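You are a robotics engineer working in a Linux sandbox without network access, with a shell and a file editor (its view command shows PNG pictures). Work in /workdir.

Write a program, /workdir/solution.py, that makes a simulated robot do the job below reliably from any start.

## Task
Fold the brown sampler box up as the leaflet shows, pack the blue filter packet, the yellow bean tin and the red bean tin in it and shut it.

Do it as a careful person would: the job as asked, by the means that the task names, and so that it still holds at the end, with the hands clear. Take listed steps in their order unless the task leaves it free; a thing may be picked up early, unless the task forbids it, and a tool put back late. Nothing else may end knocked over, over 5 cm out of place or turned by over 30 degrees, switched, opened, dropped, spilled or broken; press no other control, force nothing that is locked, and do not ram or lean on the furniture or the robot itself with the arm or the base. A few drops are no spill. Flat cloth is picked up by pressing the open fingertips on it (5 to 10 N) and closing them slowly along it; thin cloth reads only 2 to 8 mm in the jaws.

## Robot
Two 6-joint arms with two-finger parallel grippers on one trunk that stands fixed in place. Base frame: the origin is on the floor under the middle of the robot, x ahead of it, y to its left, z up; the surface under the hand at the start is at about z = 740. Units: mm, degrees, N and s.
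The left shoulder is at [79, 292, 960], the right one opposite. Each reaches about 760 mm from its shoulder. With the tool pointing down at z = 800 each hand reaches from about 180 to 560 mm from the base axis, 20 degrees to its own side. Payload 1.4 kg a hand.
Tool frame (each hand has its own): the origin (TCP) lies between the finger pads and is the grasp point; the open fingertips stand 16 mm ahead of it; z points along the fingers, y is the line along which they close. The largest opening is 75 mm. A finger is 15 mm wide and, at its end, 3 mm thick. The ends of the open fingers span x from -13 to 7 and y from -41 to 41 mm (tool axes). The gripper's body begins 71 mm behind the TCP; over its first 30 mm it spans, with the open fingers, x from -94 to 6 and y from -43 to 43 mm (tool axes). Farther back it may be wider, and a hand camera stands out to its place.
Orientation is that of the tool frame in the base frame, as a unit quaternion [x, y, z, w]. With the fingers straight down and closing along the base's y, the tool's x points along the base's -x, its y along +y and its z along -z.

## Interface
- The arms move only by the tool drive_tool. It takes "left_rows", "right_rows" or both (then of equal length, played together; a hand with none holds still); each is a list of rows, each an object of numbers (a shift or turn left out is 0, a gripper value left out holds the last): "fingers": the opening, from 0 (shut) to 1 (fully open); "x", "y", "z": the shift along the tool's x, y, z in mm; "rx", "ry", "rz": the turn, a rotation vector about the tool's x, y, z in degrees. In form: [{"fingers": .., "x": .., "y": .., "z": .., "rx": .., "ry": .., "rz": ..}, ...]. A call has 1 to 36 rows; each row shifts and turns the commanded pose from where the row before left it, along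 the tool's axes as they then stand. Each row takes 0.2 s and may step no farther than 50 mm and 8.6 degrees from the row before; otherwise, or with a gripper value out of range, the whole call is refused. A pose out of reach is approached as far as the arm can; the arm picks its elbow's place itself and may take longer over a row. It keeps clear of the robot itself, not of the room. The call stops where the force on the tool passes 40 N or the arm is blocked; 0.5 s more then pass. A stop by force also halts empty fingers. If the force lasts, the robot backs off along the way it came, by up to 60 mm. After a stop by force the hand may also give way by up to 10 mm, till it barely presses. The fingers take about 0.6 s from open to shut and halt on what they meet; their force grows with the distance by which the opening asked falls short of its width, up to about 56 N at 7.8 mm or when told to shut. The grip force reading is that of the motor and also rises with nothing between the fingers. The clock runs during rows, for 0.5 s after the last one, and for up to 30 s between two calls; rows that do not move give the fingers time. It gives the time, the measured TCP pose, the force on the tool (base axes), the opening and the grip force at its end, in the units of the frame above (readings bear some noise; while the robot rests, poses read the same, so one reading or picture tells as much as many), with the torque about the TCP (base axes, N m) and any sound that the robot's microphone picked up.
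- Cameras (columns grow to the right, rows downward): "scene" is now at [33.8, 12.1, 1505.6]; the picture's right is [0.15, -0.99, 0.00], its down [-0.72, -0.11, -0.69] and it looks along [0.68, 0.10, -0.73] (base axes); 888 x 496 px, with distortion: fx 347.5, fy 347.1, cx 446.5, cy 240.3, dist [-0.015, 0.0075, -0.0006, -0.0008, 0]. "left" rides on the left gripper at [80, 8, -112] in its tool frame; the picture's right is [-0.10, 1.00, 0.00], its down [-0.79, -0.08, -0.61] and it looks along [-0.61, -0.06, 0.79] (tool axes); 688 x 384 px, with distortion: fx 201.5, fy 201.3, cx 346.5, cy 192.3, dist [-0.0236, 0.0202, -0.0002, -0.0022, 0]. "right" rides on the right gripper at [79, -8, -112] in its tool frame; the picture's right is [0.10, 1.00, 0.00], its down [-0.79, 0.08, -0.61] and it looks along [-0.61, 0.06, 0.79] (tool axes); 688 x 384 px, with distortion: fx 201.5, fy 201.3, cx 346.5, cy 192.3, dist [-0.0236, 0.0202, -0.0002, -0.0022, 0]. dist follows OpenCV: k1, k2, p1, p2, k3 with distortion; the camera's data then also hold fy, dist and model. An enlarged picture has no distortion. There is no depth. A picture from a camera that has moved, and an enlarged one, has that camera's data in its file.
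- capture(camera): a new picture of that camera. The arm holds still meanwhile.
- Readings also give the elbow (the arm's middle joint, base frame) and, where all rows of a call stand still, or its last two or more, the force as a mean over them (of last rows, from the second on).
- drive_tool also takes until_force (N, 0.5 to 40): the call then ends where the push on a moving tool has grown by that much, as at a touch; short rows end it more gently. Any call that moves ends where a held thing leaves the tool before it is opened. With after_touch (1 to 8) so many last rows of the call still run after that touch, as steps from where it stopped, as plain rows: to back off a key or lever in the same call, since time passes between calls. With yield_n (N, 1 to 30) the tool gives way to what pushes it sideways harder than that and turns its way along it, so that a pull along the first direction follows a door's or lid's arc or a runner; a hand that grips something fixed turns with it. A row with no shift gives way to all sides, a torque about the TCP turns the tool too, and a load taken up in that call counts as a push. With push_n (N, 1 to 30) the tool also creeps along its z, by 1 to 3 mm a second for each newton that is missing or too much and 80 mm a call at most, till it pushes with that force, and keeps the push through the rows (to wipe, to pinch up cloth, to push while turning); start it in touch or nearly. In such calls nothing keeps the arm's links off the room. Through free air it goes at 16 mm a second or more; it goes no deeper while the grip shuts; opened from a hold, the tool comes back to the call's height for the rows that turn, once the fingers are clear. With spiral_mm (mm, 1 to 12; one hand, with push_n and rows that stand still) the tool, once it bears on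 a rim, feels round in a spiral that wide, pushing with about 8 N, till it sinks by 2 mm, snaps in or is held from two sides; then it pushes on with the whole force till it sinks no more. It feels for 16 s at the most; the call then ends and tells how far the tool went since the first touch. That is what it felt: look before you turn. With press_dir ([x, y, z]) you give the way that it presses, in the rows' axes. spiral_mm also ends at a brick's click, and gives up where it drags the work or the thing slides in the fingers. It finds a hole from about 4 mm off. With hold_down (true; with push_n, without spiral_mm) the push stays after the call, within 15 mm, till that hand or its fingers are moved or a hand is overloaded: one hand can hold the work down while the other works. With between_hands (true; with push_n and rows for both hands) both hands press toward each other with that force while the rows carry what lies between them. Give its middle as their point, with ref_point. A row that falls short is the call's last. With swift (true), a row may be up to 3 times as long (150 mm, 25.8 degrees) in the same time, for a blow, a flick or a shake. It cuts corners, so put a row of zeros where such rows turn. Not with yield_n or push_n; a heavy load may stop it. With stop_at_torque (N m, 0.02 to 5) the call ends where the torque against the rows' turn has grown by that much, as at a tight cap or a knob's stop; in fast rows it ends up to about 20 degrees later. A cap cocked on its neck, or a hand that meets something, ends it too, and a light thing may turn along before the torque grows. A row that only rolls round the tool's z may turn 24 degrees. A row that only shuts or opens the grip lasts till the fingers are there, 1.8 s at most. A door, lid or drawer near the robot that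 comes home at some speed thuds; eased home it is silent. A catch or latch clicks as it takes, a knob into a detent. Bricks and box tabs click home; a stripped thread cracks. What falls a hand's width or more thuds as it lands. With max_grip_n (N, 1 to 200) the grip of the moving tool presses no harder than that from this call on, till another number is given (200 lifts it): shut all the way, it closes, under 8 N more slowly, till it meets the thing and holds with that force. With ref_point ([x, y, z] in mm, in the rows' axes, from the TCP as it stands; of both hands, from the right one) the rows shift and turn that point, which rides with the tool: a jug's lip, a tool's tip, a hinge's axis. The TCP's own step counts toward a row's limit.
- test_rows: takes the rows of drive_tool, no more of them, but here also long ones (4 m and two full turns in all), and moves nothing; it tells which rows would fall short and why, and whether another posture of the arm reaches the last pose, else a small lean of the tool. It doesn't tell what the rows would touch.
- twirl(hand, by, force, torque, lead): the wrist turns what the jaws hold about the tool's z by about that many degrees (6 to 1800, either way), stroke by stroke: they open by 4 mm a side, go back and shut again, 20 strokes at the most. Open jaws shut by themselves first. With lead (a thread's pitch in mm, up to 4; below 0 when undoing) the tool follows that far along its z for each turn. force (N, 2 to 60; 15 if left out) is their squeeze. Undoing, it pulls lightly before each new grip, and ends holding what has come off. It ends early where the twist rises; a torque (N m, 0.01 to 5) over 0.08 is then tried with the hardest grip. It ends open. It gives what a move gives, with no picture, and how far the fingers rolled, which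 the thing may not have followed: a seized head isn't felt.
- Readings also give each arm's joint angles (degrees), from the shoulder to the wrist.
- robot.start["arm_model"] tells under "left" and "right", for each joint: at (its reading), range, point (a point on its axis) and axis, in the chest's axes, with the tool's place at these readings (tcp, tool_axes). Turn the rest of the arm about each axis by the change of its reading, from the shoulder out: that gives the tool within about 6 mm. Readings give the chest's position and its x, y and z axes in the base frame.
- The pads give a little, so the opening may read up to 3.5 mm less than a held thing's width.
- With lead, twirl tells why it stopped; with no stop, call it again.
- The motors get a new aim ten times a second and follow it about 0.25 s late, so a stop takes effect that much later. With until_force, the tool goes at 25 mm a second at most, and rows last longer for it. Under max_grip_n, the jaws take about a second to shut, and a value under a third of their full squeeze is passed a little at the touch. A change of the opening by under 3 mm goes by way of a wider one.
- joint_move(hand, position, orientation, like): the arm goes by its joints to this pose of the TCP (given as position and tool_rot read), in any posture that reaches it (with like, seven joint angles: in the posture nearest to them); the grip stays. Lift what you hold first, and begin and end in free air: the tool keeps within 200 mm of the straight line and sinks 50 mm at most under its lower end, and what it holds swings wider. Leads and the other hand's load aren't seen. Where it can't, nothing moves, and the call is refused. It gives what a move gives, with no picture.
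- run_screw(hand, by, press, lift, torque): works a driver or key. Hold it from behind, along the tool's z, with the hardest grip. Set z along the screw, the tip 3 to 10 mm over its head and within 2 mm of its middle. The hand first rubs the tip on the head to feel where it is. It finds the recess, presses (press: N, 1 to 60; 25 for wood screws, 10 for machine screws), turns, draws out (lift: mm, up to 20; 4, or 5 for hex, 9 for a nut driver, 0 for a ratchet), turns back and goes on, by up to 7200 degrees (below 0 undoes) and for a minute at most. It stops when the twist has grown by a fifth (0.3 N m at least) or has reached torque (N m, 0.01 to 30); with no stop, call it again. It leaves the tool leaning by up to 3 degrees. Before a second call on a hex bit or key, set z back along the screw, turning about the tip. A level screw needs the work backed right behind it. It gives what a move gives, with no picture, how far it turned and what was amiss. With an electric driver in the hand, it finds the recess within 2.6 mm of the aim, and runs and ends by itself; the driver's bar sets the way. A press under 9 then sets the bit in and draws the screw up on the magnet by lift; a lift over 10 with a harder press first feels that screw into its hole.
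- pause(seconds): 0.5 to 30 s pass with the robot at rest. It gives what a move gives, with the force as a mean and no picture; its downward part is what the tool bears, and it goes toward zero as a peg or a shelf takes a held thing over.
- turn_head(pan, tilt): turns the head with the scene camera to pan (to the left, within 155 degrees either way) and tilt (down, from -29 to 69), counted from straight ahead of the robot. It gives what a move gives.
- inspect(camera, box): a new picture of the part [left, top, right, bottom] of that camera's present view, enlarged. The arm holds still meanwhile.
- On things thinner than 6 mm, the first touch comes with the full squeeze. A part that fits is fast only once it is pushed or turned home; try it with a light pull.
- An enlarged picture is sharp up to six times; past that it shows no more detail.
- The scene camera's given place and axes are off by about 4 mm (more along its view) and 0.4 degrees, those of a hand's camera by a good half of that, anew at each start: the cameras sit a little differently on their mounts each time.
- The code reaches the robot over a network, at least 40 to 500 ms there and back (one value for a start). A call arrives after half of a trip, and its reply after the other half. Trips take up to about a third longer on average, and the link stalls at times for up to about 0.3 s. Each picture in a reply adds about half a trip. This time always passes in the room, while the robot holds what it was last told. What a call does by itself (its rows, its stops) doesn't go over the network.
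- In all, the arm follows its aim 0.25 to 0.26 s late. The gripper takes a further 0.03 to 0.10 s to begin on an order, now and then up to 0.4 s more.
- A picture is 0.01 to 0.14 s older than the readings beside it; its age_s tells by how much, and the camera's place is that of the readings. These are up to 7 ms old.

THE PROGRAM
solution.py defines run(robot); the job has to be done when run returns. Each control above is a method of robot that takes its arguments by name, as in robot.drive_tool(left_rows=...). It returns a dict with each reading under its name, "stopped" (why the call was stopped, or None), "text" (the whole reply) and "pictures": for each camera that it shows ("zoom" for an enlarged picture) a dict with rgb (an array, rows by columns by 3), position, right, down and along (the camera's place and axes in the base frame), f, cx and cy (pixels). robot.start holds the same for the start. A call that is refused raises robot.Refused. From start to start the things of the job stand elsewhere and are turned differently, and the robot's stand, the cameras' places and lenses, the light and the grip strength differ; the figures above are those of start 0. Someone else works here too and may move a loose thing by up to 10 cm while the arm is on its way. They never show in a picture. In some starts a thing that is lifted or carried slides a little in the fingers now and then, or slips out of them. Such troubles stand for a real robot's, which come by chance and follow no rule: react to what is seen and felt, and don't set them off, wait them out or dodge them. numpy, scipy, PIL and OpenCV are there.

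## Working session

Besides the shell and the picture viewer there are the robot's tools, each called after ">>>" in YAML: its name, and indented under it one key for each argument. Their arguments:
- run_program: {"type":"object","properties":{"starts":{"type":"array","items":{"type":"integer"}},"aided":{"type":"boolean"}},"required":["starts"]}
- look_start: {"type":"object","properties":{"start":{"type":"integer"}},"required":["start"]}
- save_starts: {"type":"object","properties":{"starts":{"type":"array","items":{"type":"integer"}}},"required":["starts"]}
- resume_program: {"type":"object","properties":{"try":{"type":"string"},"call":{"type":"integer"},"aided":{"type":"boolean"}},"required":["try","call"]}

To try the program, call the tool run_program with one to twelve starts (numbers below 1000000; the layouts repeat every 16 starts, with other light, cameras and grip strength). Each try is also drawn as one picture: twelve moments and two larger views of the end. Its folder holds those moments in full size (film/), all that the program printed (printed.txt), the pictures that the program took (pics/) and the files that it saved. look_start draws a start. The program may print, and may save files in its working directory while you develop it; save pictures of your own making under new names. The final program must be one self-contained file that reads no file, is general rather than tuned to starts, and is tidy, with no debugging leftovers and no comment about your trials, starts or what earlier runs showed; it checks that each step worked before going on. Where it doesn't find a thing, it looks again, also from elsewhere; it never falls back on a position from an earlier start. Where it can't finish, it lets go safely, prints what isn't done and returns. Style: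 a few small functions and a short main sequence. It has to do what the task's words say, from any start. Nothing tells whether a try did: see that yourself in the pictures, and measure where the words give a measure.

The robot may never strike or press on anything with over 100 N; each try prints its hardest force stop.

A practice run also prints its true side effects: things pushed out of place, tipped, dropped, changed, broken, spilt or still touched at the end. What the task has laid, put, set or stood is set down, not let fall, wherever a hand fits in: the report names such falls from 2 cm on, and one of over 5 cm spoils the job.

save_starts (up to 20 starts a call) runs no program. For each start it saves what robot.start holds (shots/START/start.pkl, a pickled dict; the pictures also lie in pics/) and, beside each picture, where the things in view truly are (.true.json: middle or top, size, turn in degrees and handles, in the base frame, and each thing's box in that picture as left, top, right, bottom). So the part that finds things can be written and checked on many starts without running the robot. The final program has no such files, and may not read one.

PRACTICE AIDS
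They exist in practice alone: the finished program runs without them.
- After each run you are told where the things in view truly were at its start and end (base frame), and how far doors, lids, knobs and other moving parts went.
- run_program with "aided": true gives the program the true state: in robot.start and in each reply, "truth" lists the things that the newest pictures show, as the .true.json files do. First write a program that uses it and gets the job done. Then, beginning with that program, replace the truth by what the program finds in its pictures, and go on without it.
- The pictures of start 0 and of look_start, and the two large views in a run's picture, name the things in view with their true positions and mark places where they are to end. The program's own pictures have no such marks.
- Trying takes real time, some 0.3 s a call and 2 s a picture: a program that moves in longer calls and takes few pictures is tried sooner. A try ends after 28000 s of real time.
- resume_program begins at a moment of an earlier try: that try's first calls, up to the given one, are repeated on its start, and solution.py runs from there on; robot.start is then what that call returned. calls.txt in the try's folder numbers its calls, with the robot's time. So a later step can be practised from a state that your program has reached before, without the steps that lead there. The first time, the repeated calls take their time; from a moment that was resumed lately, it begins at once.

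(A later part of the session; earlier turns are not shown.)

```bash
cd /workdir; for d in runs/052_start{0,1,3,6,9,11,12,14} runs/051_start{3,12,15}; do echo -n "${d#runs/} "; awk '/STEP/{s=$3" "$4" "$5" "$6} /heard/{match($0,/heard[^\x27]*/); h=substr($0,RSTART,RLENGTH); getline; printf "[%s %s: %s] ", s,$2,h}' $d/log.txt; echo; done; for s in 1 3 14; do echo == $s; awk '/STEP/{f=0} /STEP locking the front wall 0/{f=1} f' runs/052_start$s/log.txt | grep -e 'roll_front:1[3-9]' -e TEXT | sed 's/ g [0-9.]*$//; s/  */ /g' | cut -c1-110; done
```

```text
052_start0 [moving the tray 0 .move_over:6: heard: click, click] 
052_start1 [folding the near back .turn_ear:22: heard: click, click] 
052_start3 
052_start6 [locking the front wall .roll_front:18: heard: click, click] 
052_start9 [locking the front wall .roll_front:18: heard: click, click] 
052_start11 [locking the front wall .roll_front:18: heard: click, click] 
052_start12 [locking the front wall .roll_front:18: heard: click, click] 
052_start14 [folding the near back .turn_ear:22: heard: click, click] 
051_start3 
051_start12 [locking the front wall .roll_front:18: heard: click, click] 
051_start15 
== 1
303 .roll_front:13 l tip [ 0.8 72.6 21. ] e [ 0.8 -3.2 0.5] 0.9 F [-3 3 1] w 38.0
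304 .roll_front:15 l tip [ 3.1 78.8 17.7] e [ 3.1 -3.7 5.4] 0.5 F [ 2 -3 5] w 23.1
305 .roll_front:16 l tip [ 1.7 81.7 18.6] e [ 1.7 -6.3 4.2] 1.6 F [2 0 4] w 15.7
306 .roll_front:17 l tip [ 0.8 85. 17.3] e [ 0.8 -3. 2.9] 0.8 F [ 4 -3 3] w 8.5
307 .roll_front:18 l tip [ 0.4 85.9 15.8] e [ 0.4 -2.1 4.5] 0.5 F [-3 3 10] w 9.5
308 .roll_front:19 l tip [-0.7 87.7 15.9] e [-0.7 -0.3 -1.4] 0.2 F [ 3 -1 0] w 28.2
== 3
268 .roll_front:13 l tip [ 0.2 73.8 22.2] e [ 0.2 -2. 1.3] 1.0 F [-3 3 3] w 38.0
269 .roll_front:15 l tip [ 0.6 81.2 15.3] e [ 0.6 -1.3 2.4] 0.8 F [-4 4 2] w 22.9
270 .roll_front:16 l tip [ 0.4 82.4 16.2] e [ 0.4 -5.6 1.4] 1.8 F [2 0 4] w 15.0
271 .roll_front:17 l tip [ 1.2 83.8 17.9] e [ 1.2 -4.2 3.1] 1.0 F [ 4 -4 4] w 8.5
272 .roll_front:18 l tip [ 1.5 85. 17.7] e [ 1.5 -3. 5.8] 1.0 F [-2 1 13] w 8.5
273 .roll_front:19 l tip [-1. 87.9 15.3] e [-1. -0.1 -2.6] 0.4 F [ 0 -1 -2] w 27.8
== 14
279 .roll_front:13 l tip [ 1.5 73.5 22.4] e [ 1.5 -2.3 0.6] 0.8 F [-3 3 4] w 38.0
280 .roll_front:15 l tip [ 2. 80.5 15.2] e [ 2. -2. 1.5] 0.6 F [1 0 4] w 22.4
281 .roll_front:16 l tip [ 3.8 83.6 18.8] e [ 3.8 -4.4 3.1] 1.3 F [ 2 -1 5] w 11.2
282 .roll_front:17 l tip [ 1.8 86.8 16.3] e [ 1.8 -1.2 0.6] 0.5 F [ 2 -3 2] w 8.7
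283 .roll_front:18 l tip [ 1.7 86.4 15.9] e [ 1.7 -1.6 3.2] 0.4 F [-2 2 9] w 9.3
284 .roll_front:19 l tip [-0. 88.9 16.1] e [-0. 0.9 -2.6] 0.3 F [ 1 0 -3] w 28.4
```

```bash
cd /workdir; ls runs | tr '\n' ' ' | sed 's/_start/:/g' | cut -c1-900; echo; for d in runs/0[2-4]*; do f=$d/log.txt; [ -f $f ] || f=$d/printed.txt; n=$(grep -c -E 'T=|top' $f); [ $n -gt 3 ] && echo -n "${d#runs/}:$n "; done; echo; for s in 1 3 6 11; do awk '/STEP/{f=0} /STEP locking the front wall 0/{f=1} f' runs/052_start$s/log.txt | grep -e 'raise_front:1[134]' -e 'roll_front:11' | sed 's/.*tip//; s/ w .*//; s/  */ /g; s/\[ *-*[0-9.]* /[/g; s/\] [0-9.]* F/] F/' | tr '\n' '|'; echo; done
```

```text
002:0 003:0 004:0 005:0 005:4 006:6 007:6 008:6 009:6 010:6 011:6 012:6 013:6 014:6 015:6 016:6 017:6 018:6 019:6 020:6 021:6 022:6 023:6 024:6 025:6 026:6 027:6 028:6 029:6 030:6 031:6 032:6 033:6 034:6 035:6 036:6 037:6 038:6 039:6 040:6 041:6 042:6 043:6 044:6 045:6 046:6 047:6 048:6 049:6 050:6 051:0 051:1 051:10 051:11 051:12 051:15 051:2 051:3 051:4 051:6 051:8 051:9 052:0 052:1 052:10 052:11 052:12 052:14 052:2 052:3 052:4 052:6 052:8 052:9 

021_start6:4 023_start6:5 045_start6:4 047_start6:5 
 [96.4 52.2] e [1.3 -0.5] F [3 1]| [90.6 51.9] e [4.5 1.2] F [11 12]| [88.9 51.4] e [-2.3 1.7] F [3 4]| [86.9 48.2] e [-1.4 2.6] F [2 15]|
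 [96.9 54. ] e [1.9 -0.1] F [3 3]| [90. 52.9] e [3.9 0.8] F [12 11]| [89.1 54. ] e [-2.2 2.9] F [3 5]| [87. 50.3] e [-1.3 3.3] F [3 14]|
 [96. 52.2] e [0.9 0.7] F [3 2]| [88.9 51.1] e [2.8 1.6] F [11 11]| [88.3 50.5] e [-3. 2.1] F [2 3]| [87. 48.3] e [-1.3 4. ] F [2 12]|
 [96.8 52.8] e [1.8 -0.7] F [4 2]| [90.7 52.4] e [4.7 0.8] F [14 12]| [89.7 52.2] e [-1.5 1.7] F [3 4]| [87.7 49.9] e [-0.6 3.5] F [3 14]|
```

```bash
cd /workdir; ls; wc -l src/*.py; cat src/a_arm.py
```

```text
__pycache__
build.py
core0.py
core1.py
e1.py
e10.py
e11.py
e12.py
e13.py
e14.py
e2.py
e3.py
e4.py
e5.py
e6.py
e7.py
e8.py
e9.py
lg
lib0.py
lidlog
mk.py
mock.py
pics
runs
shots
solution.py
src
start0
summ.py
tmp
vis0.py
  387 src/a_arm.py
   92 src/b_truth.py
  597 src/c_steps.py
   29 src/z_debug.py
 1105 total
"""Fold the sampler box as its leaflet shows, pack the three goods in it and shut it.

Lengths are in mm, angles in degrees, forces in N; poses are 4 x 4 matrices. The box's own frame
has its origin under the middle of the floor panel, x away from the robot and y toward the front wall.
"""
import re
from collections import namedtuple
from itertools import product

import cv2
import numpy as np
from numpy.linalg import inv, norm
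from scipy.optimize import least_squares
from scipy.spatial.transform import Rotation

TABLE = 740.0
SIDE = {"left": 1, "right": -1}
OTHER = {"left": "right", "right": "left"}


class Trouble(Exception):
    """A move or a look did not go as planned; the step may be tried again."""


class GiveUp(Exception):
    """A step failed too often."""


# ---------------------------------------------------------------- poses

def sin(angle):
    return np.sin(np.radians(angle))


def cos(angle):
    return np.cos(np.radians(angle))


def rx(a):
    return np.array([[1, 0, 0], [0, cos(a), -sin(a)], [0, sin(a), cos(a)]])


def ry(a):
    return np.array([[cos(a), 0, sin(a)], [0, 1, 0], [-sin(a), 0, cos(a)]])


def rz(a):
    return np.array([[cos(a), -sin(a), 0], [sin(a), cos(a), 0], [0, 0, 1]])


def pose_of(rotation, position):
    pose = np.eye(4)
    pose[:3, :3], pose[:3, 3] = rotation, position
    return pose


def on_table(x, y, yaw=0.0):
    return pose_of(rz(yaw), [x, y, TABLE])


def yaw_of(pose):
    return np.degrees(np.arctan2(pose[1, 0], pose[0, 0]))


def twist(v):
    """The pose given by a shift and a rotation vector."""
    return pose_of(Rotation.from_rotvec(v[3:], degrees=True).as_matrix(), v[:3])


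def untwist(pose):
    return np.r_[pose[:3, 3], Rotation.from_matrix(pose[:3, :3]).as_rotvec(degrees=True)]


def apply(pose, points):
    return np.asarray(points) @ pose[:3, :3].T + pose[:3, 3]


def shifted(pose, by):
    return pose_of(pose[:3, :3], pose[:3, 3] + by)


def raised(pose, by):
    return shifted(pose, [0, 0, by])


def apart(a, b):
    """Distance and angle between two poses."""
    v = untwist(inv(a) @ b)
    return norm(v[:3]), norm(v[3:])


def between(a, b, count):
    """Evenly spaced poses from just after a up to b."""
    v = untwist(inv(a) @ b)
    return [a @ twist(v * (i + 1) / count) for i in range(count)]


# ---------------------------------------------------------------- one arm

TIP = np.array([0, 0, 16.0])
WRIST = np.array([-44, 0, -166.3])
CAMERA = np.array([85, 0, -122.0])
CORNERS = np.array([[x, y, -86.0] for x in (-94, 6) for y in (-43, 43)])  # of the gripper's body
FLANGE = ry(90)
LOW = np.array([-148, -88, 2, -88, 2, -118.0])
HIGH = np.array([173, 118, 175, 88, 178, 118.0])
STIFFNESS = np.array([350, 350, 400, 15, 15, 12.0])  # of the joints, N m per radian
SAG = 0.065  # bend that the motors do not read, degrees per N m

Aim = namedtuple("Aim", "pose wrench width")


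def aim(pose, force=(0, 0, 0), at=TIP, width=None):
    """A waypoint: a pose, the force to be put on the work at a point of the tool, and an opening."""
    return Aim(pose, np.r_[force, np.cross(pose[:3, :3] @ at, force) / 1000], width)


def tool(point, z, x, lean=0, at=TIP):
    """The tool pose with its point `at` on `point`; a negative lean tips it toward its camera."""
    z = np.array(z) / norm(z)
    x = x - z * (z @ x)
    x = x / norm(x)
    rotation = np.column_stack([x, np.cross(z, x), z]) @ ry(lean)
    return pose_of(rotation, point - rotation @ at)


def read_pose(reading, hand):
    return pose_of(Rotation.from_quat(reading[hand + "_tool_rot"]).as_matrix(), reading[hand + "_position"])


class Arm:
    """Kinematics of one soft arm, and what it was last told."""

    def __init__(self, hand, reading):
        self.side = SIDE[hand]
        self.base = np.array([60, 300.0 * self.side, 960])
        self.error = np.zeros(15)  # joint offsets, shift of the base, twist of the camera
        self.sent = read_pose(reading, hand)
        self.goal = aim(self.true_pose(self.sent))
        self.mount = inv(self.sent) @ camera_pose(reading["pictures"][hand])
        self.plate = 165  # front edge of the plate that carries the arms
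        self.holding = None
        self.looked_from = np.eye(4)

    def links(self, q):
        """The tool's pose, and a point on each joint's axis with that axis."""
        turn = rz(-self.side * q[0])
        upper = turn @ ry(q[1])
        fore = upper @ ry(q[2] - 90)
        pitch = fore @ ry(q[3])
        swing = pitch @ rz(self.side * (q[4] - 90))
        roll = swing @ rx(-self.side * q[5])
        points = np.cumsum([self.base, turn @ [20, 0, 0], upper @ [0, 0, 264], fore @ [245, 0, 60],
                            pitch @ [74, 0, 0], np.zeros(3)], axis=0)
        axes = np.array([[0, 0, -self.side], *[turn[:, 1]] * 3, self.side * pitch[:, 2], -self.side * swing[:, 0]])
        return pose_of(roll @ FLANGE, points[5] - roll @ FLANGE @ WRIST), points, axes

    def joints(self, pose):
        """Joint angles for a pose, or None if it is too far."""
        x, y, z = apply(pose, WRIST) - self.base
        heading = np.degrees(np.arctan2(y, x))
        local = rz(-heading) @ pose[:3, :3] @ FLANGE.T
        swing = np.degrees(np.arcsin(np.clip(local[1, 0], -1, 1)))
        pitch = np.degrees(np.arctan2(-local[2, 0], local[0, 0]))
        rest = (ry(pitch) @ rz(swing)).T @ local
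        out, z = np.hypot(x, y) - 20 - 74 * cos(pitch), z + 74 * sin(pitch)
        fore = np.hypot(245, 60)
        bend = (out ** 2 + z ** 2 - 264 ** 2 - fore ** 2) / (2 * 264 * fore)
        if abs(bend) > 1:
            return None
        shoulder = np.degrees(np.arctan2(out, z) - np.arctan2(fore * np.sqrt(1 - bend ** 2), 264 + fore * bend))
        elbow = np.degrees(np.arccos(bend) + np.arctan2(60, 245))
        return np.array([-self.side * heading, shoulder, elbow, (pitch - shoulder - elbow + 270) % 360 - 180,
                         self.side * swing + 90, -self.side * np.degrees(np.arctan2(rest[2, 1], rest[1, 1]))])

    def torques(self, q, wrench=np.zeros(6)):
        """Joint torques from the arm's own weight, and those that a wrench at the tool takes."""
        pose, points, axes = self.links(q)
        centres = np.array([points[1:3].mean(0), points[2:4].mean(0), points[4], points[4] + 30 * pose[:3, 2],
                            apply(pose, [-34, 0, -86])])
        weights = np.outer([1.5, 1.0, 0.45, 0.4, 0.65], [0, 0, -9.81])
        moments = np.cross(centres - points[:, None], weights) / 1000
        own = np.triu(np.einsum("jkc,jc->jk", moments, axes), -1).sum(1)
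        return own, (axes * (np.cross(pose[:3, 3] - points, wrench[:3]) / 1000 + wrench[3:])).sum(1)

    def true_pose(self, read, wrench=np.zeros(6), error=None):
        """Where the tool really is when the motors read this pose and it bears this wrench."""
        error = self.error if error is None else error
        q = self.joints(read)
        if q is None:
            return read
        return shifted(self.links(q + error[:6] + SAG * sum(self.torques(q, wrench)))[0], error[6:9])

    def order(self, pose, wrench=np.zeros(6)):
        """The joint angles to ask for so that the tool really gets to the pose and exerts the wrench."""
        q = self.joints(shifted(pose, -self.error[6:9]))
        if q is None:
            return None
        own, work = self.torques(q, wrench)
        return q - self.error[:6] - SAG * (own - work) + np.degrees(work / STIFFNESS)

    def room(self, pose):
        """How far a pose keeps from the joints' limits and from the robot's plate, in degrees or the like."""
        q = self.order(pose)
        if q is None:
            return -99
        ahead = apply(pose, [WRIST, CAMERA, *CORNERS])[:, 0] - self.plate - [35, 20, 15, 15, 15, 15]
        return min((q - LOW).min(), (HIGH - q).min(), q[2] - 25, ahead.min() / 3)

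    def within_reach(self, pose):
        """The pose, tipped outward about the fingertips as far as the arm needs."""
        tip = apply(pose, TIP)
        axis = np.cross([0, 0, -1], tip - self.base)
        for angle in range(70):
            rotation = twist(np.r_[0, 0, 0, axis / norm(axis) * angle])[:3, :3] @ pose[:3, :3]
            tipped = pose_of(rotation, tip - rotation @ TIP)
            q = self.joints(shifted(tipped, -self.error[6:9]))
            if q is not None and q[2] - self.error[2] > 28 and q[3] - self.error[3] < 86:
                return tipped
        raise Trouble("a pose is out of reach")

    def command(self, pose, wrench=np.zeros(6)):
        q = np.clip(self.order(self.within_reach(pose), wrench), LOW + 1.5, HIGH - 1.5)
        return self.links(q)[0], q

    def plan(self, way, step, turn):
        """Commanded poses and openings along a way of Aims, plain poses and plain openings."""
        stations = []
        for goal in way if isinstance(way, list) else [way]:
            last = self.goal
            if isinstance(goal, np.ndarray):
                goal = aim(goal)
            elif not isinstance(goal, Aim):
                goal = last._replace(width=goal)
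            far, angle = apart(last.pose, goal.pose)
            count = int(max(1, np.ceil(far / step), np.ceil(angle / turn), abs(goal.wrench - last.wrench)[:3].max() / 5))
            for i, pose in enumerate(between(last.pose, goal.pose, count)):
                wrench = last.wrench + (goal.wrench - last.wrench) * (i + 1) / count
                stations.append((self.command(pose, wrench)[0], goal.width if i == 0 else None))
            self.goal = goal
        return stations

    def rows(self, pose, width, count):
        """The rows that lead from the pose last sent to this one."""
        rows = []
        for station in between(self.sent, pose, count):
            rows.append(dict(zip(("x", "y", "z", "rx", "ry", "rz"), untwist(inv(self.sent) @ station).tolist())))
            self.sent = station
        if width is not None:
            rows[0]["fingers"] = float(np.clip(width / 75, 0, 1))
        return rows


# ---------------------------------------------------------------- both arms

FULL_GRIP = 200


class Bot:
    """The robot's moves, in true poses."""

    def __init__(self, robot):
        self.robot = robot
        self.reading = robot.start
        self.arms = {hand: Arm(hand, robot.start) for hand in SIDE}

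    def call(self, control, **arguments):
        try:
            reply = getattr(self.robot, control)(**arguments)
        except self.robot.Refused as refusal:
            raise Trouble(f"{control} was refused: {refusal}") from None
        if "left_position" in reply:
            self.reading = reply
        return reply

    def pose(self, hand):
        wrench = np.r_[self.reading[hand + "_ft_force"], self.reading[hand + "_torque"]]
        return self.arms[hand].true_pose(read_pose(self.reading, hand), wrench * (norm(wrench[:3]) > 5))

    def goal(self, hand):
        return self.arms[hand].goal.pose

    def width(self, hand):
        return self.reading[hand + "_grip_width"]

    def miss(self, hand):
        """How far the fingertips are from where they should be."""
        return norm(apply(self.pose(hand), TIP) - apply(self.goal(hand), TIP))

    def go(self, step=30, turn=8, grip=None, **ways):
        """Play a way for one hand or both. Raises Trouble if a hand is stopped or cannot get there."""
        plans = {hand: self.arms[hand].plan(way, step, turn) for hand, way in ways.items()}
        options = {} if grip is None else {"max_grip_n": float(grip)}
        total, done, hitches = max(map(len, plans.values())), 0, 0
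        while done < total:
            rows, ends = self.batch(plans, done, total)
            reply = self.call("drive_tool", **rows, **options)
            why, done = reply["stopped"] or "", ends[-1]
            if not why and "out of reach" not in reply["text"]:
                continue
            for hand in SIDE if why else list(plans):
                plans.setdefault(hand, [(self.arms[hand].sent, None)])
                self.arms[hand].sent = read_pose(reply, hand)
                self.arms[hand].plate += 4 * ("robot's body" in reply["text"])
            row = re.search(r"row (\d+)", why)
            done = min(ends[min(int(row[1]), len(ends)) - 1] if row else done, total - 1)
            hitches += 1 if why else 3
            if hitches > 5 or ("left the tool" not in why and any(hand + " hand" in why for hand in ways)):
                for hand in plans:
                    self.arms[hand].goal = aim(self.pose(hand))
                raise Trouble(why or "a hand fell short")

    def batch(self, plans, done, total):
        """One call's worth of rows, and for each row the number of stations that it completes."""
        rows, ends = {hand + "_rows": [] for hand in plans}, []
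        while done < total and len(ends) < 30:
            stations = {hand: plan[min(done, len(plan) - 1)] for hand, plan in plans.items()}
            count = 1 + int(max(max(np.divide(apart(self.arms[hand].sent, pose), (49, 8.5)))
                                for hand, (pose, _) in stations.items()))
            for hand, (pose, width) in stations.items():
                rows[hand + "_rows"] += self.arms[hand].rows(pose, width, count)
            done += 1
            ends += [done] * count
        return rows, ends

    def lift(self, hand, height):
        """Bring the fingertips up to at least this height over the table."""
        short = TABLE + height - apply(self.goal(hand), TIP)[2]
        if short > 5:
            self.go(**{hand: raised(self.goal(hand), short)})

    def travel(self, hand, pose, height):
        """Go to above the pose, keeping the fingertips this high over the table."""
        arm = self.arms[hand]
        self.lift(hand, height)
        pose = arm.within_reach(raised(pose, max(0, TABLE + height - apply(pose, TIP)[2])))
        sent, q = arm.command(pose)
        try:
            reply = self.call("joint_move", hand=hand, position=sent[:3, 3].tolist(), like=np.insert(q, 2, 0).tolist(),
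                              orientation=Rotation.from_matrix(sent[:3, :3]).as_quat().tolist())
        except Trouble:
            return self.go(**{hand: pose})
        arm.sent, arm.goal = sent, aim(pose)
        if reply["stopped"]:
            arm.sent, arm.goal = read_pose(reply, hand), aim(self.pose(hand))
            raise Trouble(reply["stopped"])

    def land(self, hand, pose):
        """Feel downward for the surface under the pose; gives how much higher than thought it is."""
        for depth in range(3, 14, 2):
            self.go(**{hand: raised(pose, -depth)}, step=4)
            if self.reading[hand + "_ft_force"][2] > 5:
                break
        return self.pose(hand)[2, 3] - pose[2, 3]

    def let_go(self, hand):
        """End a hold and lift the hand off the work."""
        arm, pose = self.arms[hand], self.goal(hand)
        if arm.holding:
            opening = [35, 35] if arm.holding == "clamp" else []
            behind = raised(pose, 80) if opening else shifted(raised(pose, 6), -85 * pose[:3, 2])
            arm.holding = None
            self.go(**{hand: [pose, *opening, behind, shifted(behind, [-20, 50 * arm.side, 45])]},
                    step=40, grip=FULL_GRIP)

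    def park(self, hand):
        rest = tool([250, 480 * SIDE[hand], TABLE + 250], [0, 0, -1], [-1, 0, 0])
        self.let_go(hand)
        if apart(self.goal(hand), rest)[0] > 20:
            self.travel(hand, rest, 110)

    def back_off(self):
        """Let go of whatever is held, wherever the hands are, and park them."""
        for hand in ("right", "left"):
            self.arms[hand].holding = None
            for _ in range(3):
                try:
                    pose, opening = self.goal(hand), min(75, self.width(hand) + 20)
                    if apply(pose, TIP)[2] < TABLE + 230:
                        self.go(**{hand: [pose, opening, opening, shifted(pose, -30 * pose[:3, 2] + [0, 0, 30])]},
                                grip=FULL_GRIP)
                    self.park(hand)
                    break
                except Trouble:
                    continue
```

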